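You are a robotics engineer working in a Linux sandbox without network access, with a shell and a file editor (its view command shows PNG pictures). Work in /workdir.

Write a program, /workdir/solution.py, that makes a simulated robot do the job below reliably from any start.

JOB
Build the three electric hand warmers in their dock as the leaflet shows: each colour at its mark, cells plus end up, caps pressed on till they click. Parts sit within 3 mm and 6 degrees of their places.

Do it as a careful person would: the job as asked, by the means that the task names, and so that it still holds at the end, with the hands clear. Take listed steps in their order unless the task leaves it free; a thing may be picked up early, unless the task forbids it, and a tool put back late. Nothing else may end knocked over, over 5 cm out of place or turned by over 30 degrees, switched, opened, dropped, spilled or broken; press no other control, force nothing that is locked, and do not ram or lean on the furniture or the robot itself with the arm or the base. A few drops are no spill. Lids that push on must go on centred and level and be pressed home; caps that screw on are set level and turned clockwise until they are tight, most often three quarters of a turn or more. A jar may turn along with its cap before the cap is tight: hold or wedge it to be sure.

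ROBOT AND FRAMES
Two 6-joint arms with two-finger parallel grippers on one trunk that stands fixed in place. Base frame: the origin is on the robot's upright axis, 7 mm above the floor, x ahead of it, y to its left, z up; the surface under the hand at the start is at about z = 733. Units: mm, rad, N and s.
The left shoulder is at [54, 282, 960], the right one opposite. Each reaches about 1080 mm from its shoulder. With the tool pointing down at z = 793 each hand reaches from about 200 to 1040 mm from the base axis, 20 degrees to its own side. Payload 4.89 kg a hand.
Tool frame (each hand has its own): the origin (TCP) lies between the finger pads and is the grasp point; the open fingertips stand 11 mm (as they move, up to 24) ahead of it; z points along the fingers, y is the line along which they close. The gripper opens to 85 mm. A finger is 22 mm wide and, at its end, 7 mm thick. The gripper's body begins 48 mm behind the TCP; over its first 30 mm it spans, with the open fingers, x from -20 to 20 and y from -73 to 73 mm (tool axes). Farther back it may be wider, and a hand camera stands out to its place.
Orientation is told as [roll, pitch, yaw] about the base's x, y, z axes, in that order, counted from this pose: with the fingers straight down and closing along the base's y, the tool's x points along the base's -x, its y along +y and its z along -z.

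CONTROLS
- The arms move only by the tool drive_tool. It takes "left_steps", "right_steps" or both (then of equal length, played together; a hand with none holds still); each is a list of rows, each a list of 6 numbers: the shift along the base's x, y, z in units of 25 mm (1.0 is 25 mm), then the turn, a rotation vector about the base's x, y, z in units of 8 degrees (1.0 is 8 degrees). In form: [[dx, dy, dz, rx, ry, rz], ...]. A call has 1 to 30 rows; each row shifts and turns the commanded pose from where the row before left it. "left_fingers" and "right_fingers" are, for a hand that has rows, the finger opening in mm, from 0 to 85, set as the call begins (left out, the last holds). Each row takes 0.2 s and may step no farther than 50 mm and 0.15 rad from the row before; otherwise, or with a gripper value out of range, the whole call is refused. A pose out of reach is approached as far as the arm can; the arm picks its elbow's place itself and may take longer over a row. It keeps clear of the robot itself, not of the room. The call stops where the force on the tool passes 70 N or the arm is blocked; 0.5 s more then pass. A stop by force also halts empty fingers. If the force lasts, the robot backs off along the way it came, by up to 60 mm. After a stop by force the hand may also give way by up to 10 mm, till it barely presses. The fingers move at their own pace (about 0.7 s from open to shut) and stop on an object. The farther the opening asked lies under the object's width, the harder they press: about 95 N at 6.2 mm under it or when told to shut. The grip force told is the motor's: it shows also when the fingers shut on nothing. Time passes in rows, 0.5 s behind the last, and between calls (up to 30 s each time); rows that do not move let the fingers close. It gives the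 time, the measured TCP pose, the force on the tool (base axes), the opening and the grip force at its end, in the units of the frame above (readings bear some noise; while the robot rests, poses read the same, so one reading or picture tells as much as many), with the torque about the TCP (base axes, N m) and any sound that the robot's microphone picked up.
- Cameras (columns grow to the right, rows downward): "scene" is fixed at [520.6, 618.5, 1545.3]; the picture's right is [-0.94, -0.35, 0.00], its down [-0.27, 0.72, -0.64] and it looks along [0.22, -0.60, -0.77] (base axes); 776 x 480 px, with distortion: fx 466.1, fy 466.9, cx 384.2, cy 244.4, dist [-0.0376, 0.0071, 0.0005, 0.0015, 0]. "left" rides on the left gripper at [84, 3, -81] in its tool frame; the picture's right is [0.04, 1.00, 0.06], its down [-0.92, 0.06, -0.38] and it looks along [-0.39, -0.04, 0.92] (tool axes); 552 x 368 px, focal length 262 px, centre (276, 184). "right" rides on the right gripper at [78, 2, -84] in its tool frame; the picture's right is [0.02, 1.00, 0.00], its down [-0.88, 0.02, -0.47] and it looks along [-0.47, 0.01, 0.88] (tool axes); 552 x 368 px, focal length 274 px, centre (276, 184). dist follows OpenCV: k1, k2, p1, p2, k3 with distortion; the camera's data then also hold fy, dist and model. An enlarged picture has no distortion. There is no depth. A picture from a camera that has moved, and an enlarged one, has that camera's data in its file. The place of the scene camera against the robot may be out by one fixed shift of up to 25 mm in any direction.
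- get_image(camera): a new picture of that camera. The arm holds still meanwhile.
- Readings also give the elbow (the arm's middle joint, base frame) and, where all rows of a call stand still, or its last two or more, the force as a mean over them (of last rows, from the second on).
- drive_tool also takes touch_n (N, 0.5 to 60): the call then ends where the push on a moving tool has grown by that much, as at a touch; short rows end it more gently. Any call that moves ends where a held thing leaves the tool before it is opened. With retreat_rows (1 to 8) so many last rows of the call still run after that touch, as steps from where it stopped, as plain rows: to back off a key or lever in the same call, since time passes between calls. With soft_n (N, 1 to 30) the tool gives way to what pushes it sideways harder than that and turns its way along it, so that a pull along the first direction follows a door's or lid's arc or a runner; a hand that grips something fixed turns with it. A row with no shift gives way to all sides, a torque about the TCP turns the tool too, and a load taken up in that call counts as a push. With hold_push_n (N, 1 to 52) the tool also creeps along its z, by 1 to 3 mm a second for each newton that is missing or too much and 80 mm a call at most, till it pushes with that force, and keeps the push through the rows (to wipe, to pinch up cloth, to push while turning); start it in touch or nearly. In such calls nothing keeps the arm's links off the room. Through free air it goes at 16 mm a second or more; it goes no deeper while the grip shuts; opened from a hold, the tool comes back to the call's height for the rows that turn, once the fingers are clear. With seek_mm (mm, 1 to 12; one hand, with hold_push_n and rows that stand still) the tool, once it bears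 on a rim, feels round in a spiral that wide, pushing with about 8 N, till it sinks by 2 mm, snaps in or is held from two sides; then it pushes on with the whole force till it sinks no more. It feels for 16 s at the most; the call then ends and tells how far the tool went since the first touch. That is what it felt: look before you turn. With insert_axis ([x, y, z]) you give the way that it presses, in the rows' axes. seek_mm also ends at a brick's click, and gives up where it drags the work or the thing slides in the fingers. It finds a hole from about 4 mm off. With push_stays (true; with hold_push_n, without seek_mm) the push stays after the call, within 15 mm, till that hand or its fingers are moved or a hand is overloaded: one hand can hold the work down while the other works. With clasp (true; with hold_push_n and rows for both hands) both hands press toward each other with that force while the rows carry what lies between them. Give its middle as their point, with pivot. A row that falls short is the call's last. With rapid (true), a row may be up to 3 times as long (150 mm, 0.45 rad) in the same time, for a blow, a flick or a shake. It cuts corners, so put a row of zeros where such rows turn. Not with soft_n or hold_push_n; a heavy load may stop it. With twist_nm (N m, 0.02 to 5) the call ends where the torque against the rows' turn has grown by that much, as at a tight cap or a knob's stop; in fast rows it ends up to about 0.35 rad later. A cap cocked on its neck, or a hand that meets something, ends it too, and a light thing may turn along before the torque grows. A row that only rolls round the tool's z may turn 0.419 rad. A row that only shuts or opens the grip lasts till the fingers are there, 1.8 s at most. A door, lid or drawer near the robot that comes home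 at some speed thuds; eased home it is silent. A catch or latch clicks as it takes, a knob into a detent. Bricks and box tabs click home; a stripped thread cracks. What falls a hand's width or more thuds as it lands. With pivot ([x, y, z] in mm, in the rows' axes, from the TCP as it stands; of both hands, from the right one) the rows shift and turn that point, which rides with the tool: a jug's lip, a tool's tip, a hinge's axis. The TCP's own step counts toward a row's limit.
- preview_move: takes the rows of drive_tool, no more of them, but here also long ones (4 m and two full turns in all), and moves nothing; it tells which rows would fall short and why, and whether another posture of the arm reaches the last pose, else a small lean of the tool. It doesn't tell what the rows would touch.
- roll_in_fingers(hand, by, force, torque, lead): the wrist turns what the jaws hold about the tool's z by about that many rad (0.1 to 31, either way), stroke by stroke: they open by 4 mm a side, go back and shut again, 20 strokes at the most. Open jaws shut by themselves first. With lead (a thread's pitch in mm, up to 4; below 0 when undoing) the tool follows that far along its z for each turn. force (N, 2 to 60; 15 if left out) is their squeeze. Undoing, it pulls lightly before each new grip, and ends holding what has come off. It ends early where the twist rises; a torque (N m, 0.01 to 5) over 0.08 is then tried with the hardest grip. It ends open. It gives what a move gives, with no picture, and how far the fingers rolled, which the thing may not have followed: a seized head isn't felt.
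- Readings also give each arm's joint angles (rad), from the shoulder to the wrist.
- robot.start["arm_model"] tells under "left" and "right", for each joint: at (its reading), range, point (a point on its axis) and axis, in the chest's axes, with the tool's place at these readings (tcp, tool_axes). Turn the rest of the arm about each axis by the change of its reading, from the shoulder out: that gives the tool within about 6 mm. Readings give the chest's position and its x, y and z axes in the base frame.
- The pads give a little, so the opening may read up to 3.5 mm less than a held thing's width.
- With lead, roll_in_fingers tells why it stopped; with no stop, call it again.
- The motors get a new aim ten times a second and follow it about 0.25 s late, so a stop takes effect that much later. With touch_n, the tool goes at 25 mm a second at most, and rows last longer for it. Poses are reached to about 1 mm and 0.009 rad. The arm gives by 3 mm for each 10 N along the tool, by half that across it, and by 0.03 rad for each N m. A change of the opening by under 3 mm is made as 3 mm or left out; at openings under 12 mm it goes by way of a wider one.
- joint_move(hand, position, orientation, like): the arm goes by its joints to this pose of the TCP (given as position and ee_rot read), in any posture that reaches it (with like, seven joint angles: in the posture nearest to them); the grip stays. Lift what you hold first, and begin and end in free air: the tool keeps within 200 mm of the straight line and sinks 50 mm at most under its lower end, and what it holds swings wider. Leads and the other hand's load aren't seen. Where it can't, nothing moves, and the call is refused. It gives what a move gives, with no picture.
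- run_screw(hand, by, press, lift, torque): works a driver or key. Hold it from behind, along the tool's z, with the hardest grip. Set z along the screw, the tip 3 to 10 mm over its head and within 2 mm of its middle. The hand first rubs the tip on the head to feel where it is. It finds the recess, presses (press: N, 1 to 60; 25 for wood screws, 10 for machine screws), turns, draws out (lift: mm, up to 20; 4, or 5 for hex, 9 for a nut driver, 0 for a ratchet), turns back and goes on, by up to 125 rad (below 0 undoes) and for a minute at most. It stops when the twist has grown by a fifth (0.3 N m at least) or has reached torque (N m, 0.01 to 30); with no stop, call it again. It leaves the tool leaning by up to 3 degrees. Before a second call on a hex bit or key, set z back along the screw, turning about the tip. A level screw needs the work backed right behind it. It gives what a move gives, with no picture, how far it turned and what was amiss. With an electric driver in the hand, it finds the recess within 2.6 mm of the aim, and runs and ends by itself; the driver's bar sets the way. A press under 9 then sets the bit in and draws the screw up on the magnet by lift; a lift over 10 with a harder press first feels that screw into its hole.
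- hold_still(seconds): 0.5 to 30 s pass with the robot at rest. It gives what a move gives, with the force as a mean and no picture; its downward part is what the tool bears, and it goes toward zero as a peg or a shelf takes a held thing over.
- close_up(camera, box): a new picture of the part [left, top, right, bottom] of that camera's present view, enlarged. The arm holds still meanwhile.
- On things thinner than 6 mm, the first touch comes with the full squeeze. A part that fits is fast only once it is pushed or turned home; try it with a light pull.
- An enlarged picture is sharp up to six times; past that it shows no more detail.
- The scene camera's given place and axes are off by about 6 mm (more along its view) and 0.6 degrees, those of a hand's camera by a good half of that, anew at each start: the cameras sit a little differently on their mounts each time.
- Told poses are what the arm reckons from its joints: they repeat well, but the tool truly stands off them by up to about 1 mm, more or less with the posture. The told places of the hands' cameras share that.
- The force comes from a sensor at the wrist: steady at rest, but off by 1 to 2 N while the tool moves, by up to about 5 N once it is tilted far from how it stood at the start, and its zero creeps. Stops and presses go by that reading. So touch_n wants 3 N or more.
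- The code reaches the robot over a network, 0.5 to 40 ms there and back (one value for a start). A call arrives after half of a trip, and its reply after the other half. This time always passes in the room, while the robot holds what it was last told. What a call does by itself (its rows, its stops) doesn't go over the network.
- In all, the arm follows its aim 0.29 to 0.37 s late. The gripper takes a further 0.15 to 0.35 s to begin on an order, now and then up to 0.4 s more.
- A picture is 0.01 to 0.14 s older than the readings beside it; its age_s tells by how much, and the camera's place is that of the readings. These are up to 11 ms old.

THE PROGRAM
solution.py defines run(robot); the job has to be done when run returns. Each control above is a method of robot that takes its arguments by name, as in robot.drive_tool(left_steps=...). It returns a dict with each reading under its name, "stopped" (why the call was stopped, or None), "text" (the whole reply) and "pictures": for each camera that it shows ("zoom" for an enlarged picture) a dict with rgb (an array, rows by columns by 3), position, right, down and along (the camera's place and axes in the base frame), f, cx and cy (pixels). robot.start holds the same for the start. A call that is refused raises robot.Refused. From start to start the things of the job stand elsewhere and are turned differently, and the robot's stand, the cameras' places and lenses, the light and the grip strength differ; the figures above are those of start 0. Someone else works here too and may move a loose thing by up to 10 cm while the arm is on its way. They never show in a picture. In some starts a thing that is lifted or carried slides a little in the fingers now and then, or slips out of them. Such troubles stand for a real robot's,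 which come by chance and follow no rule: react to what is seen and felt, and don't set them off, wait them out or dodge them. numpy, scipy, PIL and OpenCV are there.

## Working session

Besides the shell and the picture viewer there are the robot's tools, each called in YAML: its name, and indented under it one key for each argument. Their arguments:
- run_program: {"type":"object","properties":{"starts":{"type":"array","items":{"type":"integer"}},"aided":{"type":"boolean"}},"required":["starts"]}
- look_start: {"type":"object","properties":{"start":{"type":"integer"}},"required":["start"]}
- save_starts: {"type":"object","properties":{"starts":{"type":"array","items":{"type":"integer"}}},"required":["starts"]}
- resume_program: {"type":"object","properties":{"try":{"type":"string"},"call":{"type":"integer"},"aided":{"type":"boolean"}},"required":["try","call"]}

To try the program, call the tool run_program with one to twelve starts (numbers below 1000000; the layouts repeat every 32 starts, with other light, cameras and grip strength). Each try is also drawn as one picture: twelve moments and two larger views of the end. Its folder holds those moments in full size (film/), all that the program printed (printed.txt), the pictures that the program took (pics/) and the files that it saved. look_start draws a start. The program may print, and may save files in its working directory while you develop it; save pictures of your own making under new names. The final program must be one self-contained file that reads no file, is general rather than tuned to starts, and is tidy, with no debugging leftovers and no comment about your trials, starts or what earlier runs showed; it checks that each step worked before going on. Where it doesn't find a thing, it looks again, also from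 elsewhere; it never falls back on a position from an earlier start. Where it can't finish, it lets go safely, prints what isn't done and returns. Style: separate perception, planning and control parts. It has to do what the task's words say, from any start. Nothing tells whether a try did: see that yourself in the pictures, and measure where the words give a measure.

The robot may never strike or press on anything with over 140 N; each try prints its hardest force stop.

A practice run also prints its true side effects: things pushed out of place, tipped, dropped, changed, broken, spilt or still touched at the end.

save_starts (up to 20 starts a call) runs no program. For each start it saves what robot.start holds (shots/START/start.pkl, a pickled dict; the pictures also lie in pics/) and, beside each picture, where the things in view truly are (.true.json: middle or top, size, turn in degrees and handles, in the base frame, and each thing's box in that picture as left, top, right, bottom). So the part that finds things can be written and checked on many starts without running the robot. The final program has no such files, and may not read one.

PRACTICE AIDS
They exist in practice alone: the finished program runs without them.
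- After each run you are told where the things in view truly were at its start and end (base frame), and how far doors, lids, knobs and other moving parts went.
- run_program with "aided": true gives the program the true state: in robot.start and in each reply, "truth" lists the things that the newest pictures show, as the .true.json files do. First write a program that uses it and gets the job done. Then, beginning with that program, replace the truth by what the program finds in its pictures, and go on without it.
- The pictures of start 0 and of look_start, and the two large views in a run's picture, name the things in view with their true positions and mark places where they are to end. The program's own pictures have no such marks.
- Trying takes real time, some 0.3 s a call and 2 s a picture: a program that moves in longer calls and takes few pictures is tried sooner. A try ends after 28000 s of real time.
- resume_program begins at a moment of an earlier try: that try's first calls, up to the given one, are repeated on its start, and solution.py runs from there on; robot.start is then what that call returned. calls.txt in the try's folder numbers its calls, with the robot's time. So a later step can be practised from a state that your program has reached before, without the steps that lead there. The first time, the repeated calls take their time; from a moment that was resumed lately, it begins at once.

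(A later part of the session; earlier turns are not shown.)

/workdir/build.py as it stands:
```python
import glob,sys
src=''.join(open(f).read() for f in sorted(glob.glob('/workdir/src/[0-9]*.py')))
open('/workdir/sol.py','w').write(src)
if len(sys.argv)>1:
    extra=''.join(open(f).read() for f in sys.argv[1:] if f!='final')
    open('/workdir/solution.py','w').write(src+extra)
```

run_program:
  starts: [147,207,71,22,70,136]

```text
start 147: the program ran to its end; ended at 917 s after 658 calls; force stops 0; side effects: none; picture: runs/032_start147/film.png
truly, at the start (base frame, mm): pink heater core middle [915.0, 367.0, 770.0], turned -167.0 degrees; pink metal shell middle [960.0, 256.0, 760.0], turned -117.0 degrees; rechargeable cell middle [897.0, -232.0, 770.0], turned -148.0 degrees; rechargeable cell middle [850.0, -297.0, 770.0], turned -74.0 degrees; contact bridge middle [650.0, -187.0, 739.0], turned 97.0 degrees; teal heater core middle [848.0, 223.0, 770.0], turned 89.0 degrees; teal metal shell middle [986.0, 325.0, 760.0], turned 69.0 degrees; rechargeable cell middle [881.0, -463.0, 764.0], turned -128.0 degrees; rechargeable cell middle [803.0, -228.0, 770.0], turned -13.0 degrees; contact bridge middle [727.0, -265.0, 745.0], turned -178.0 degrees; purple heater core middle [873.0, 302.0, 770.0], turned -160.0 degrees; purple metal shell middle [914.0, 202.0, 760.0], turned 64.0 degrees; rechargeable cell middle [803.0, -273.0, 770.0], turned 54.0 degrees; rechargeable cell middle [768.0, -371.0, 770.0], turned 30.0 degrees; contact bridge middle [708.0, -348.0, 745.0], turned -114.0 degrees; pink warmer cap middle [832.0, 377.0, 755.0], turned 28.0 degrees
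truly, at the end (base frame, mm): pink heater core middle [869.0, 65.0, 778.0], turned 82.0 degrees; pink metal shell middle [869.0, 65.0, 782.0], turned 82.0 degrees; rechargeable cell middle [859.0, -8.0, 792.0], turned -130.0 degrees; rechargeable cell middle [846.0, -93.0, 792.0], turned -61.0 degrees; contact bridge middle [869.0, 65.0, 824.0], turned 82.0 degrees; teal heater core middle [857.0, -19.0, 778.0], turned 82.0 degrees; teal metal shell middle [858.0, -18.0, 782.0], turned -98.0 degrees; rechargeable cell middle [843.0, -114.0, 792.0], turned 25.0 degrees; contact bridge middle [845.0, -104.0, 824.0], turned -98.0 degrees; purple heater core middle [845.0, -103.0, 778.0], turned -98.0 degrees; purple metal shell middle [845.0, -103.0, 782.0], turned 82.0 degrees; pink warmer cap middle [869.0, 65.0, 821.0], turned 82.0 degrees; teal warmer cap middle [857.0, -19.0, 821.0], turned -98.0 degrees; purple warmer cap middle [845.0, -103.0, 821.0], turned -98.0 degrees
233 Setback: the teal shell is no longer where it was.
520 Setback: the cell slipped out of the fingers.
917 All three warmers are built.
calls 659 pics 305

start 207: the program ran to its end; ended at 941 s after 641 calls; force stops 0; side effects: none; picture: runs/032_start207/film.png
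truly, at the start (base frame, mm): pink heater core middle [949.0, 134.0, 771.0], turned 93.0 degrees; pink metal shell middle [865.0, 83.0, 761.0], turned 105.0 degrees; rechargeable cell middle [901.0, -395.0, 771.0], turned -136.0 degrees; rechargeable cell middle [898.0, -440.0, 771.0], turned -49.0 degrees; contact bridge middle [613.0, -387.0, 741.0], turned 99.0 degrees; teal heater core middle [1029.0, 50.0, 773.0], turned 120.0 degrees; teal metal shell middle [903.0, 167.0, 761.0], turned -105.0 degrees; rechargeable cell middle [851.0, -609.0, 765.0], turned -26.0 degrees; rechargeable cell middle [883.0, -365.0, 771.0], turned -173.0 degrees; contact bridge middle [661.0, -460.0, 741.0], turned 133.0 degrees; purple heater core middle [989.0, 161.0, 771.0], turned -57.0 degrees; purple metal shell middle [944.0, 235.0, 761.0], turned 36.0 degrees; rechargeable cell middle [797.0, -421.0, 771.0], turned -105.0 degrees; rechargeable cell middle [865.0, -503.0, 771.0], turned -74.0 degrees; contact bridge middle [598.0, -533.0, 741.0], turned -28.0 degrees; pink warmer cap middle [834.0, 192.0, 757.0], turned -59.0 degrees
truly, at the end (base frame, mm): pink heater core middle [893.0, -101.0, 778.0], turned 86.0 degrees; pink metal shell middle [893.0, -101.0, 782.0], turned 86.0 degrees; teal heater core middle [888.0, -181.0, 778.0], turned 86.0 degrees; teal metal shell middle [888.0, -180.0, 782.0], turned -94.0 degrees; purple heater core middle [882.0, -261.0, 778.0], turned -94.0 degrees; purple metal shell middle [882.0, -260.0, 782.0], turned 86.0 degrees; pink warmer cap middle [893.0, -101.0, 819.0], turned -94.0 degrees; teal warmer cap middle [888.0, -181.0, 819.0], turned 86.0 degrees; purple warmer cap middle [882.0, -261.0, 819.0], turned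 86.0 degrees
178 Setback: the purple core slipped out of the fingers.
941 All three warmers are built.
calls 642 pics 272

start 71: the program ran to its end; ended at 1103 s after 724 calls; force stops 0; side effects: none; picture: runs/032_start71/film.png
truly, at the start (base frame, mm): pink heater core middle [934.0, 140.0, 784.0], turned -45.0 degrees; pink metal shell middle [876.0, 290.0, 775.0], turned 136.0 degrees; rechargeable cell middle [873.0, -331.0, 784.0], turned -160.0 degrees; rechargeable cell middle [885.0, -406.0, 784.0], turned 149.0 degrees; contact bridge middle [687.0, -418.0, 761.0], turned 51.0 degrees; teal heater core middle [872.0, 144.0, 784.0], turned -7.0 degrees; teal metal shell middle [802.0, 194.0, 775.0], turned -103.0 degrees; rechargeable cell middle [907.0, -482.0, 779.0], turned 80.0 degrees; rechargeable cell middle [810.0, -316.0, 784.0], turned 170.0 degrees; contact bridge middle [730.0, -288.0, 761.0], turned -20.0 degrees; purple heater core middle [943.0, 240.0, 784.0], turned -10.0 degrees; purple metal shell middle [868.0, 199.0, 775.0], turned 10.0 degrees; rechargeable cell middle [794.0, -384.0, 784.0], turned 121.0 degrees; rechargeable cell middle [779.0, -451.0, 784.0], turned -95.0 degrees; contact bridge middle [635.0, -235.0, 755.0], turned -18.0 degrees; pink warmer cap middle [790.0, 328.0, 770.0], turned 89.0 degrees
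truly, at the end (base frame, mm): pink heater core middle [891.0, -28.0, 791.0], turned -136.0 degrees; pink metal shell middle [891.0, -28.0, 795.0], turned 44.0 degrees; contact bridge middle [891.0, -28.0, 834.0], turned 43.0 degrees; teal heater core middle [834.0, -82.0, 791.0], turned 43.0 degrees; teal metal shell middle [835.0, -82.0, 795.0], turned -137.0 degrees; purple heater core middle [777.0, -136.0, 791.0], turned 43.0 degrees; purple metal shell middle [777.0, -136.0, 795.0], turned -137.0 degrees; pink warmer cap middle [891.0, -28.0, 831.0], turned -137.0 degrees; teal warmer cap middle [834.0, -82.0, 831.0], turned 43.0 degrees; purple warmer cap middle [777.0, -136.0, 831.0], turned 43.0 degrees; glue stick middle [499.0, -400.0, 797.0], turned 148.0 degrees; mug middle [603.0, 422.0, 796.0], turned 44.0 degrees
332 Setback: the teal shell is no longer where it was.
824 Setback: the pink cap slipped out of the fingers.
1103 All three warmers are built.
calls 725 pics 307

start 22: the program ran to its end; ended at 668 s after 429 calls; force stops 0; side effects: none; picture: runs/032_start22/film.png
truly, at the start (base frame, mm): pink heater core middle [855.0, 385.0, 774.0], turned -61.0 degrees; pink metal shell middle [684.0, 326.0, 765.0], turned -33.0 degrees; rechargeable cell middle [961.0, -252.0, 773.0], turned -35.0 degrees; rechargeable cell middle [938.0, -314.0, 773.0], turned -17.0 degrees; contact bridge middle [800.0, -259.0, 746.0], turned -83.0 degrees; teal heater core middle [870.0, 313.0, 772.0], turned 179.0 degrees; teal metal shell middle [798.0, 363.0, 762.0], turned 71.0 degrees; rechargeable cell middle [999.0, -422.0, 773.0], turned 156.0 degrees; rechargeable cell middle [880.0, -243.0, 773.0], turned 149.0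 degrees; contact bridge middle [809.0, -392.0, 746.0], turned 44.0 degrees; purple heater core middle [828.0, 222.0, 772.0], turned 139.0 degrees; purple metal shell middle [769.0, 300.0, 762.0], turned 46.0 degrees; rechargeable cell middle [860.0, -324.0, 773.0], turned -121.0 degrees; rechargeable cell middle [864.0, -384.0, 773.0], turned 126.0 degrees; contact bridge middle [727.0, -408.0, 740.0], turned -137.0 degrees; pink warmer cap middle [778.0, 202.0, 758.0], turned 116.0 degrees
truly, at the end (base frame, mm): pink heater core middle [866.0, 73.0, 780.0], turned -107.0 degrees; pink metal shell middle [866.0, 72.0, 784.0], turned -107.0 degrees; rechargeable cell middle [869.0, 84.0, 795.0], turned 41.0 degrees; rechargeable cell middle [837.0, -23.0, 795.0], turned 61.0 degrees; contact bridge middle [815.0, -97.0, 828.0], turned 74.0 degrees; teal heater core middle [840.0, -12.0, 780.0], turned 73.0 degrees; teal metal shell middle [840.0, -12.0, 784.0], turned 73.0 degrees; rechargeable cell middle [817.0, -86.0, 795.0], turned -140.0 degrees; purple heater core middle [814.0, -97.0, 780.0], turned 73.0 degrees; purple metal shell middle [814.0, -97.0, 784.0], turned -106.0 degrees; rechargeable cell middle [843.0, -2.0, 795.0], turned -113.0 degrees; pink warmer cap middle [866.0, 73.0, 825.0], turned 73.0 degrees; teal warmer cap middle [840.0, -12.0, 825.0], turned 73.0 degrees; purple warmer cap middle [814.0, -97.0, 825.0], turned -106.0 degrees; lid middle [600.0, -275.0, 943.0], turned -27.0 degrees; water bottle middle [600.0, -275.0, 839.0], turned -27.0 degrees
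668 All three warmers are built.
calls 430 pics 173

start 70: the program ran to its end; ended at 663 s after 447 calls; force stops 0; side effects: none; picture: runs/032_start70/film.png
truly, at the start (base frame, mm): pink heater core middle [912.0, 291.0, 768.0], turned 22.0 degrees; pink metal shell middle [849.0, 152.0, 759.0], turned 52.0 degrees; rechargeable cell middle [903.0, -305.0, 768.0], turned 23.0 degrees; rechargeable cell middle [904.0, -395.0, 768.0], turned -92.0 degrees; contact bridge middle [739.0, -273.0, 745.0], turned 78.0 degrees; teal heater core middle [947.0, 226.0, 768.0], turned -143.0 degrees; teal metal shell middle [773.0, 143.0, 761.0], turned -127.0 degrees; rechargeable cell middle [840.0, -506.0, 763.0], turned -30.0 degrees; rechargeable cell middle [812.0, -284.0, 768.0], turned -123.0 degrees; contact bridge middle [606.0, -255.0, 739.0], turned -4.0 degrees; purple heater core middle [938.0, 157.0, 768.0], turned -60.0 degrees; purple metal shell middle [872.0, 229.0, 759.0], turned -138.0 degrees; rechargeable cell middle [845.0, -316.0, 768.0], turned 177.0 degrees; rechargeable cell middle [829.0, -405.0, 768.0], turned 63.0 degrees; contact bridge middle [749.0, -367.0, 745.0], turned -156.0 degrees; pink warmer cap middle [804.0, 272.0, 754.0], turned -13.0 degrees
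truly, at the end (base frame, mm): pink heater core middle [784.0, -20.0, 775.0], turned -43.0 degrees; pink metal shell middle [784.0, -20.0, 779.0], turned 137.0 degrees; teal heater core middle [843.0, -73.0, 775.0], turned 137.0 degrees; teal metal shell middle [842.0, -73.0, 779.0], turned 137.0 degrees; rechargeable cell middle [792.0, -27.0, 789.0], turned -107.0 degrees; purple heater core middle [900.0, -127.0, 775.0], turned -43.0 degrees; purple metal shell middle [900.0, -126.0, 779.0], turned 137.0 degrees; rechargeable cell middle [908.0, -134.0, 789.0], turned 125.0 degrees; pink warmer cap middle [784.0, -20.0, 815.0], turned -43.0 degrees; teal warmer cap middle [843.0, -73.0, 815.0], turned 137.0 degrees; purple warmer cap middle [900.0, -127.0, 815.0], turned -43.0 degrees
663 All three warmers are built.
calls 448 pics 177

start 136: the program ran to its end; ended at 878 s after 632 calls; force stops 0; side effects: none; picture: runs/032_start136/film.png
truly, at the start (base frame, mm): pink heater core middle [849.0, 402.0, 778.0], turned -14.0 degrees; pink metal shell middle [835.0, 244.0, 770.0], turned 52.0 degrees; rechargeable cell middle [885.0, -212.0, 778.0], turned 35.0 degrees; rechargeable cell middle [884.0, -315.0, 778.0], turned -62.0 degrees; contact bridge middle [780.0, -334.0, 753.0], turned -62.0 degrees; teal heater core middle [910.0, 284.0, 778.0], turned -90.0 degrees; teal metal shell middle [754.0, 430.0, 768.0], turned 177.0 degrees; rechargeable cell middle [1004.0, -377.0, 772.0], turned -33.0 degrees; rechargeable cell middle [823.0, -170.0, 778.0], turned -35.0 degrees; contact bridge middle [658.0, -389.0, 747.0], turned -158.0 degrees; purple heater core middle [738.0, 345.0, 778.0], turned -160.0 degrees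; purple metal shell middle [808.0, 295.0, 768.0], turned 154.0 degrees; rechargeable cell middle [826.0, -271.0, 778.0], turned 157.0 degrees; rechargeable cell middle [831.0, -311.0, 778.0], turned 102.0 degrees; contact bridge middle [666.0, -184.0, 747.0], turned -72.0 degrees; pink warmer cap middle [569.0, 375.0, 757.0], turned 92.0 degrees
truly, at the end (base frame, mm): pink heater core middle [782.0, 91.0, 785.0], turned -46.0 degrees; pink metal shell middle [782.0, 90.0, 789.0], turned 134.0 degrees; contact bridge middle [782.0, 91.0, 831.0], turned -46.0 degrees; teal heater core middle [839.0, 30.0, 785.0], turned -47.0 degrees; teal metal shell middle [839.0, 30.0, 789.0], turned 133.0 degrees; purple heater core middle [898.0, -31.0, 785.0], turned 133.0 degrees; purple metal shell middle [898.0, -31.0, 789.0], turned 133.0 degrees; contact bridge middle [839.0, 30.0, 831.0], turned -47.0 degrees; pink warmer cap middle [782.0, 91.0, 828.0], turned -46.0 degrees; teal warmer cap middle [839.0, 30.0, 828.0], turned -47.0 degrees; purple warmer cap middle [898.0, -31.0, 828.0], turned -47.0 degrees; lid middle [525.0, -522.0, 950.0], turned -114.0 degrees; water bottle middle [525.0, -522.0, 847.0], turned -114.0 degrees; glue stick middle [762.0, -512.0, 789.0], turned 132.0 degrees
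313 Setback: the cell slipped out of the fingers.
645 Setback: the pink cap is no longer where it was.
878 All three warmers are built.
calls 633 pics 279
```

```bash
cd /workdir && ls && ls runs | tail -20 && grep -c leant runs/032*/log.txt; wc -l src/*
```

```text
__pycache__
att.py
build.py
dbg.py
dev.py
doubt.py
ed.py
exp
lg
mont.py
only_survey.py
pics
py
rec.py
replay.py
runs
shots
show.py
showp.py
sol.py
solution.py
src
start0
stress.py
tmp
truthlib.py
028_start205
028_start207
028_start209
029_start20
029_start21
029_start22
029_start23
029_start24
029_start25
030_start147
030_start22
030_start70
030_start71
031_start147
032_start136
032_start147
032_start207
032_start22
032_start70
032_start71
runs/032_start136/log.txt:0
runs/032_start147/log.txt:0
runs/032_start207/log.txt:0
runs/032_start22/log.txt:0
runs/032_start70/log.txt:0
runs/032_start71/log.txt:0
   232 src/1_models.py
   255 src/2_vision.py
    88 src/3_dock.py
   212 src/4_room.py
   257 src/5_parts.py
   254 src/6_bench.py
   469 src/7_plan.py
   119 src/8_control.py
   345 src/9_job.py
  2231 total
```

```bash
cd /workdir && python3 build.py final && python3 -m py_compile solution.py && wc solution.py && awk 'length>120' solution.py | wc -l && grep -nE "open\(|pickle|truth|np\.load|imread|imwrite" solution.py; python3 tmp/unused.py
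```

```text
  2231  13516 112216 solution.py
0
unused def run
unused local __init__ level
unused local __init__ level
undefined top self
```

```bash
cd /workdir && sed -n 1,490p solution.py
```

```text
"""Builds three electric hand warmers in their dock.

The file has five parts: models (the shapes of the parts and of the hand), perception
(finding those shapes in pictures), planning (grasps and paths), control (driving the
arms) and the job itself.  Lengths are in mm, poses are 4 x 4 matrices.
"""
import collections
import copy
import functools
import itertools
from dataclasses import dataclass, replace

import cv2
import numpy as np
from scipy import ndimage
from scipy.optimize import least_squares, linear_sum_assignment
from scipy.spatial import ConvexHull
from scipy.spatial.transform import Rotation

# ======================================================================================
# Models
# ======================================================================================

SIDES = {"left": 1, "right": -1}
COLOURS = ("pink", "teal", "purple")
TOP, AROUND, BOTTOM = 1, 0, -1
UP = np.array([0.0, 0.0, 1.0])
FINGERS_DOWN = np.diag([-1.0, 1.0, -1.0, 1.0])


def shift(x=0.0, y=0.0, z=0.0):
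    pose = np.eye(4)
    pose[:3, 3] = x, y, z
    return pose


def turn(x=0.0, y=0.0, z=0.0):
    """The pose of a rotation vector given in degrees."""
    pose = np.eye(4)
    pose[:3, :3] = cv2.Rodrigues(np.radians([x, y, z]))[0]
    return pose


def inverse(pose):
    out = np.eye(4)
    out[:3, :3] = pose[:3, :3].T
    out[:3, 3] = -pose[:3, 3] @ pose[:3, :3]
    return out


def apply(pose, points):
    return np.asarray(points) @ pose[:3, :3].T + pose[:3, 3]


def placed(pose, position):
    """The same orientation at another position."""
    out = pose.copy()
    out[:3, 3] = position
    return out


def nudge(vector):
    """The pose of a six-vector: a shift and a rotation vector in degrees."""
    return shift(*vector[:3]) @ turn(*vector[3:6])


def as_vector(pose):
    return np.r_[pose[:3, 3], Rotation.from_matrix(pose[:3, :3]).as_rotvec(degrees=True)]


def unit(vector):
    return vector / (np.linalg.norm(vector, axis=-1, keepdims=True) + 1e-12)


def angle_between(a, b):
    return np.degrees(np.arccos(np.clip(unit(a) @ unit(b), -1, 1)))


def heading(vector):
    return np.degrees(np.arctan2(vector[1], vector[0]))


def wrapped(degrees):
    return (degrees + 180) % 360 - 180


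def ring(length, width, radius, z, x=0.0, y=0.0):
    """The outline of a level rectangle with rounded corners."""
    corners = []
    for k, (sx, sy) in enumerate([(1, 1), (-1, 1), (-1, -1), (1, -1)]):
        angles = np.pi / 2 * (k + np.linspace(0, 1, 7 if radius else 1))
        corners.append(np.c_[x + sx * (length / 2 - radius) + radius * np.cos(angles),
                             y + sy * (width / 2 - radius) + radius * np.sin(angles),
                             np.full(len(angles), z)])
    return np.vstack(corners)


def circle(diameter, z):
    return ring(diameter, diameter, diameter / 2, z)


def solid(*rings):
    return np.vstack(rings)


def box_corners(low, high):
    return np.array(list(itertools.product(*zip(low, high))), float)


def spread(outline, gap):
    """Evenly spaced points along a closed outline, and its direction at each."""
    legs = np.roll(outline, -1, 0) - outline
    ends = np.cumsum(np.linalg.norm(legs, axis=1))
    count = max(int(ends[-1] / gap), 4)
    along = (np.arange(count) + 0.5) * ends[-1] / count
    leg = np.searchsorted(ends, along)
    direction = unit(legs[leg])
    return outline[leg] + legs[leg] - direction * (ends[leg] - along)[:, None], direction


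class Shape:
    """What a thing looks like: convex solids, lines drawn on them, and patches of paint.

    A patch is given by its paint, the end that it lies on (TOP, BOTTOM or AROUND) and some outlines.
    """

    def __init__(self, solids, lines=(), patches=(), scale=1.0):
        self.solids = [points * scale for points in solids]
        self.lines = [points * scale for points in lines]
        self.patches = [(paint, end, np.vstack([spread(outline * scale, 6)[0] for outline in outlines]))
                        for paint, end, outlines in patches]
        self.faces = [np.unique(ConvexHull(points).equations.round(5), axis=0) for points in self.solids]
        self.corners = np.vstack(self.solids)
        self.low, self.high = self.corners.min(0), self.corners.max(0)
        self.size = self.high - self.low
        self.middle = (self.low + self.high) / 2

    def hides(self, points, eye):
        """Which of the points the shape covers as seen from the eye, all in its own frame."""
        hidden = np.zeros(len(points), bool)
        for faces in self.faces:
            height = points @ faces[:, :3].T + faces[:, 3] + 0.15
            slope = (eye - points) @ faces[:, :3].T + 1e-9
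            crossing = -height / slope
            hidden |= np.where(slope < 0, crossing, 0).max(1).clip(0) < np.where(slope > 0, crossing, 1).min(1)
        return hidden


# Nominal sizes; the whole set is larger or smaller by a scale that is measured on the dock.
DOCK_PITCH = 85.0
DOCK_HEIGHT = 24.0
POCKET_DEPTH = 10.0
MARK_OFFSET = -31.0
BAY_OFFSET = 11.0


def dock_shape(scale):
    """The dock, with its origin in the middle of its top."""
    top = ring(280, 90, 16.5, 0)
    lines = [top]
    for x in (-DOCK_PITCH, 0, DOCK_PITCH):
        lines += [ring(52.5, 30.75, 0, 0, x), ring(43.4, 11.1, 4.3, 1, x, MARK_OFFSET)]
    return Shape([solid(top, ring(280, 90, 16.5, -DOCK_HEIGHT))], lines, scale=scale)


def part_shapes(scale):
    """The parts, upright, each with its origin in the middle of its underside."""
    def case(z, inset=0.0):
        return ring(51.3 - 2 * inset, 30 - 2 * inset, max(7.5 - inset, 1), z)

    def body(z, inset=0.0):
        return ring(45.6 - 2 * inset, 24.3 - 2 * inset, 3.7 - inset, z)

    def block(z, inset=0.0):
        return ring(45.2 - 2 * inset, 23.7 - 2 * inset, max(3.25 - inset, 1), z)

    bays = [ring(20.3, 20.3, 3.5, 63.7, x) for x in (-BAY_OFFSET, BAY_OFFSET)]
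    mouth = ring(49.7, 28.4, 6, 0)
    return {
        "core": Shape([solid(case(0, 1.8), case(2), case(14.2)), solid(body(14.2), body(63.7))],
                      [body(63.7), body(14.3), *bays],
                      [("dark", AROUND, [body(22), body(38), body(54), body(63.7, 2)]),
                       ("tint", AROUND, [case(6), case(11), case(14.2, 1.4), case(0, 6)])], scale),
        "shell": Shape([solid(case(0), case(44))],
                       [case(44), ring(48.05, 26.65, 2.5, 44), mouth],
                       [("tint", AROUND, [case(8), case(22), case(36), case(44, 0.8)])], scale),
        "cap": Shape([solid(case(0), case(32), case(33.6, 1.5))],
                     [circle(9.1, 34.1), mouth],
                     [("tint", AROUND, [case(6), case(17), case(28), case(33.6, 5)]),
                      ("pale", TOP, [circle(4, 34.1)]), ("not pale", BOTTOM, [circle(4, 0)])], scale),
        "cell": Shape([solid(circle(15.4, 0), circle(18.15, 1.4), circle(18.15, 62.3), circle(15.4, 63.7))],
                      [circle(13.75, 64.3), circle(8, 65.2)],
                      [("green", AROUND, [circle(18.15, z) for z in (22, 34, 46, 58)]),
                       ("not green", TOP, [circle(8, 65.2)]), ("green", BOTTOM, [circle(8, 0)])], scale),
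        "bridge": Shape([solid(block(0), block(9.9), block(11, 1.1)), solid(circle(8.1, 11), circle(8.1, 14.5))],
                        [ring(31.9, 6.6, 0, 11.2), circle(8.1, 14.5)],
                        [("dark", AROUND, [block(5), block(11, 2.5), block(11, 4.5)]),
                         ("pale", TOP, [circle(3.5, 14.5)]), ("not pale", BOTTOM, [circle(3.5, 0)])], scale),
    }


PAD_WIDTH = 22.0
PAD_LENGTH = 37.5
FULL_OPENING = 85.0


def fingertip(opening):
    """How far the fingertips stand ahead of the TCP; they swing forward as they close."""
    return 11 + np.sqrt(57.5 ** 2 - (37 - (FULL_OPENING - opening) / 2) ** 2) - 44


def mirrored(boxes):
    return boxes + [((x0, -y1, z0), (x1, -y0, z1)) for (x0, y0, z0), (x1, y1, z1) in boxes]


def pad_shape(opening):
    """The two finger pads in the tool frame."""
    face = ring(PAD_WIDTH, 2 * PAD_LENGTH, 4.5, 0)[:, :2]
    face[:, 1] = face[:, 1].clip(0) + fingertip(opening) - PAD_LENGTH
    return Shape([solid(*(np.insert(face, 1, side * (opening / 2 + y), 1) for y in (0, 6.6))) for side in (1, -1)])


def gripper_boxes(opening):
    """The fingers and the palm as boxes (low corner, high corner) in the tool frame."""
    inner, tip = opening / 2, fingertip(opening)
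    return mirrored([
        ((-11, inner, tip - PAD_LENGTH), (11, inner + 7, tip)),
        ((-8, inner + 7, tip - 40), (8, inner + 13.5, tip - 7)),
        ((-11, inner + 7, tip - 40), (11, inner + 21, tip - 32)),
        ((-20, inner, tip - 62), (20, inner + 33, tip - 38)),
        ((-20, 0, -100), (20, min(75, inner + 58), -48)),
    ]) + [((-39, -44, -150), (39, 44, -64))]


# ======================================================================================
# Perception: pictures, and fitting shapes to their edges
# ======================================================================================

HUES = {"pink": (322, 372), "teal": (145, 205), "purple": (245, 315), "tint": (105, 376), "green": (65, 162),
        "wood": (19, 50)}
SWELL = 0.15  # by about so much glare and blur make outlines look too wide or too narrow


def ramp(value, low, high):
    return np.clip((value - low) / (high - low), 0, 1)


def told_pose(picture):
    pose = shift(*picture["position"])
    left, _, right = np.linalg.svd(np.c_[picture["right"], picture["down"], picture["along"]])
    pose[:3, :3] = left @ right
    return pose


def look_up(image, pixels):
    """The image's values at an array of (column, row) places with two leading axes."""
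    return cv2.remap(image, pixels.astype(np.float32), None, cv2.INTER_LINEAR, borderMode=cv2.BORDER_REPLICATE)


class Camera:
    """A camera: its lens, where it sits on the tool, and gains that undo its dimness and colour cast."""

    def __init__(self, picture, tool):
        self.told_mount = inverse(tool) @ told_pose(picture)
        self.mount = self.told_mount.copy()
        self.focal = picture["f"]
        self.centre = np.array([picture["cx"], picture["cy"]])
        self.frame = np.array(picture["rgb"].shape[1::-1])
        pixels = picture["rgb"].reshape(-1, 3) + 1.0
        grey = np.median(pixels[pixels.sum(1) >= np.median(pixels.sum(1))], 0)
        self.gains = max(grey.mean(), 145) / grey


class View:
    """One picture, with the pose of the tool that carried its camera."""

    def __init__(self, picture, camera, opening=None):
        self.rgb = np.ascontiguousarray(picture["rgb"], np.uint8)
        self.camera = camera
        self.focal = picture["f"]
        self.centre = np.array([picture["cx"], picture["cy"]]) - 0.5
        self.frame = np.array(self.rgb.shape[1::-1])
        self.tool = told_pose(picture) @ inverse(camera.told_mount)
        self.opening = opening
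        self.gripper = [] if opening is None else [(self.tool, *box) for box in gripper_boxes(opening)]

    def tones(self):
        """Lightness and two colour differences, weighted so that edges count alike in each."""
        roots = 16 * np.sqrt((self.rgb * self.camera.gains).astype(np.float32) + 4)
        tones = cv2.transform(roots, np.array([[0.58, 0.58, 0.58], [1.8, -1.8, 0], [0.9, 0.9, -1.8]]))
        return np.dstack([cv2.GaussianBlur(tones[..., 0], (0, 0), 0.7), cv2.GaussianBlur(tones[..., 1:], (0, 0), 1.1)])

    @property
    def pose(self):
        return self.tool @ self.camera.mount

    @property
    def eye(self):
        return self.pose[:3, 3]

    def moved(self, change):
        view = copy.copy(self)
        view.tool = change @ self.tool
        view.gripper = [(view.tool, low, high) for _, low, high in self.gripper]
        return view

    def project(self, points):
        local = apply(inverse(self.pose), points)
        return self.centre + self.focal * local[..., :2] / np.maximum(local[..., 2:], 1.0)

    def rays(self, pixels):
        flat = (np.atleast_2d(pixels) - self.centre) / self.focal
        return unit(np.c_[flat, np.ones(len(flat))] @ self.pose[:3, :3].T)

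    def on_level(self, pixels, z):
        rays = self.rays(pixels)
        return self.eye + rays * (z - self.eye[2]) / np.minimum(rays[:, 2:], -0.05)

    def detail_at(self, point):
        """Pixels for each mm."""
        return self.focal / np.linalg.norm(self.eye - point)

    def frames(self, points, margin=4):
        pixels = self.project(points)
        return ((pixels > margin) & (pixels < self.frame - 1 - margin)).all(-1)

    def shows(self, points, blockers=()):
        """Which points are in the picture and behind neither the gripper nor a box (pose, low, high)."""
        seen = self.frames(points)
        boxes = [*self.gripper, *blockers]
        if boxes and seen.any():
            poses, lows, highs = (np.array(column, float) for column in zip(*boxes))
            starts = (points[seen] - poses[:, None, :3, 3]) @ poses[:, :3, :3]
            ways = unit(self.eye - points[seen]) @ poses[:, :3, :3] + 1e-9
            first, second = (lows[:, None] - starts) / ways, (highs[:, None] - starts) / ways
            enters, leaves = np.minimum(first, second).max(2), np.maximum(first, second).min(2)
            seen[seen] = ~(np.maximum(enters, 0.8) < leaves).any(0)
        return seen

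    def clear_of(self, things=()):
        """An image that is 1 except on the gripper and on the things, which are given by their corners."""
        mask = np.ones(self.rgb.shape[:2], np.uint8)
        gripper = [apply(pose, box_corners(np.subtract(low, 2), np.add(high, 2))) for pose, low, high in self.gripper]
        for corners in [*gripper, *things]:
            pixels = self.project(corners).clip(-5000, 5000).round().astype(np.int32)
            cv2.fillConvexPoly(mask, cv2.convexHull(pixels), 0)
        return mask

    def paints(self):
        rgb = cv2.GaussianBlur((self.rgb * self.camera.gains).astype(np.float32), (0, 0), 0.6)
        hue, saturation, value = cv2.split(cv2.cvtColor(rgb, cv2.COLOR_RGB2HSV))
        value = value / np.percentile(value[::4, ::4], 80)
        coloured = ramp(saturation, 0.16, 0.3) * ramp(saturation * value, 0.05, 0.1)
        images = {paint: coloured * ramp((high - low) / 2 - np.abs(wrapped(hue - (low + high) / 2)), -5, 5)
                  for paint, (low, high) in HUES.items()}
        images["dark"] = ramp(value, 0.65, 0.45) * (1 - coloured)
        images["pale"] = ramp(value, 0.45, 0.65) * (1 - coloured)
        images["not pale"], images["not green"] = 1 - images["pale"], 1 - images["green"]
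        return {paint: (255 * image).astype(np.uint8) for paint, image in images.items()}

    def paint(self, name):
        """An image of how well each pixel matches a paint, from 0 to 1."""
        return self.paints[name].astype(np.float32) / 255


def best_views(views, point, count=6):
    """The views that show the point in the finest detail."""
    showing = [view for view in views if view.frames(point, 15) and view.shows(point[None])[0]]
    return sorted(showing, key=lambda view: -view.detail_at(point))[:count]


@dataclass
class Edges:
    """Points on a shape's visible edges, each with the picture's edges found across it.

    The search line of a point has PLACES places.  `pull` tells by how many places the
    point moves along that line for each mm that it is shifted, and `swell` the same for each
    mm by which outlines look too wide.  `strength` is above zero at the places where the
    picture has an edge, and `offset` tells exactly where that lies.
    """
    PLACES = 33
    points: np.ndarray
    pull: np.ndarray
    swell: np.ndarray
    strength: np.ndarray
    offset: np.ndarray

    @staticmethod
    def joined(many):
        return Edges(*(np.concatenate([vars(one)[name] for one in many]) for name in vars(many[0])))

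    def slopes(self, frame):
        """Places moved for each mm and degree of a nudge in the given frame, and for each mm of swell."""
        pull = self.pull @ frame[:3, :3]
        return np.c_[pull, np.radians(np.cross(apply(inverse(frame), self.points), pull)), self.swell]

    def attraction(self, blur):
        """For each place: how much edge lies near it, and where."""
        places = np.arange(self.PLACES)
        kernel = np.exp(-0.5 * ((places[:, None] - places) / blur) ** 2)
        near = self.strength @ kernel
        return near, (self.strength * self.offset) @ kernel / (near + 1e-9)

    def support(self):
        """The share of the points that lie on an edge; a mere few points bear out little."""
        return float((self.strength * ramp(np.abs(self.offset), 3.0, 1.5)).max(1).sum() / max(len(self.points), 40))


def find_edges(shape, pose, view, reach, blockers=()):
    """Searches the picture up to `reach` mm to each side of the shape's visible edges."""
    eye = apply(inverse(pose), view.eye)
    pixel = np.linalg.norm(eye - shape.middle) / view.focal
    outlines = [points[cv2.convexHull(view.project(apply(pose, points)).astype(np.float32), returnPoints=False)[:, 0]]
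                for points in shape.solids]
    samples = [spread(outline, max(2.5 * pixel, 2.0)) for outline in outlines + shape.lines]
    points, tangents = (np.vstack(column) for column in zip(*samples))
    on_outline = np.arange(len(points)) < sum(len(sample[0]) for sample in samples[:len(outlines)])
    keep = ~shape.hides(points, eye)
    keep[keep] = view.shows(apply(pose, points[keep]), blockers)
    points, tangents = apply(pose, points[keep]), tangents[keep] @ pose[:3, :3].T
    if not len(points):
        return Edges(points, points, np.zeros(0), *np.zeros((2, 0, Edges.PLACES)))

    pixels = view.project(points)
    motion = np.stack([view.project(points + 0.01 * axis) - pixels for axis in np.eye(3)], 1) * 100
    along = unit(np.einsum("nij,ni->nj", motion, tangents))
    across = np.c_[along[:, 1], -along[:, 0]]
    half = Edges.PLACES // 2
    step = max(reach / pixel / half, 0.5)
    line = pixels[:, None] + across[:, None] * step * np.arange(-half - 2, half + 3)[:, None]
    before, middle, after = (look_up(view.tones, line + side * 1.2 * along[:, None]) for side in (-1, 0, 1))
    tones = (before + middle + after) / 3
    contrast = np.linalg.norm(tones[:, 2:] - tones[:, :-2], axis=2) / np.sqrt(2 * step)
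    slanted = np.linalg.norm(after - before, axis=2)[:, 2:-2] / 2.4
    left, here, right = contrast[:, :-2], contrast[:, 1:-1], contrast[:, 2:]
    strength = ((here > left) & (here >= right)) * ramp(here - slanted, 4, 14)
    between = (0.5 * (left - right) / np.minimum(left - 2 * here + right, -1e-6)).clip(-1, 1)
    pull = np.einsum("nij,nj->ni", motion, across) / step
    return Edges(points, pull, on_outline[keep] / (pixel * step), strength, np.arange(-half, half + 1) + between)


def settle(edges, slopes, stiffness, rest, starts, blurs):
    """Lets each start slide onto the nearest edges against springs to `rest`; gives the best end."""
    rows = np.arange(len(slopes))
    products = (slopes[:, :, None] * slopes[:, None, :]).reshape(len(slopes), -1)
    moves = starts

    def places():
        return np.clip(np.rint(moves @ slopes.T).astype(int) + Edges.PLACES // 2, 0, Edges.PLACES - 1)

    for blur in blurs:
        near, target = edges.attraction(blur)
        trust = near / (near + 0.3) / (4 * blur ** 2)
        for _ in range(3):
            at = places()
            weights = trust[rows, at]
            normal = (weights @ products).reshape(len(moves), len(rest), -1) + np.diag(stiffness)
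            force = (weights * target[rows, at]) @ slopes + stiffness * rest
            moves = np.linalg.solve(normal, force[..., None])[..., 0]
    merit = np.log1p(near[rows, places()] / 0.3).sum(1) / 4 - 0.5 * (moves - rest) ** 2 @ stiffness
    return moves[merit.argmax()]


def fit_pose(shape, pose, views, freedom, blockers=(), frame=None, reaches=(8, 3, 1.5)):
    """Moves a shape onto the edges in the views; gives its pose and the edges' support.

    `freedom` tells how far the pose may be out, in mm and degrees along the axes of
    `frame`, which are those of the base at the shape's middle unless given.
    """
    frame = shift(*apply(pose, shape.middle)) if frame is None else frame
    freedom = np.r_[np.maximum(freedom, 1e-3), SWELL]
    local = inverse(frame) @ pose
    moved = np.eye(4)
    scatter = np.random.default_rng(0).normal(size=(40, 7)) * freedom
    scatter[0] = 0
    for reach in reaches:
        found = [find_edges(shape, frame @ moved @ local, view, reach, blockers) for view in views]
        if sum(len(edges.points) for edges in found) < 12:
            return pose, 0.0
        edges = Edges.joined(found)
        starts, blurs = (scatter[:1], (1.5, 1.0)) if reach == reaches[-1] else (scatter * reach / reaches[0], (3, 1.5))
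        rest = np.r_[-as_vector(moved), 0]
        moved = moved @ nudge(settle(edges, edges.slopes(frame @ moved), freedom ** -2.0, rest, starts, blurs))
    pose = frame @ moved @ local
    return pose, Edges.joined([find_edges(shape, pose, view, 4, blockers) for view in views]).support()


# ======================================================================================
```

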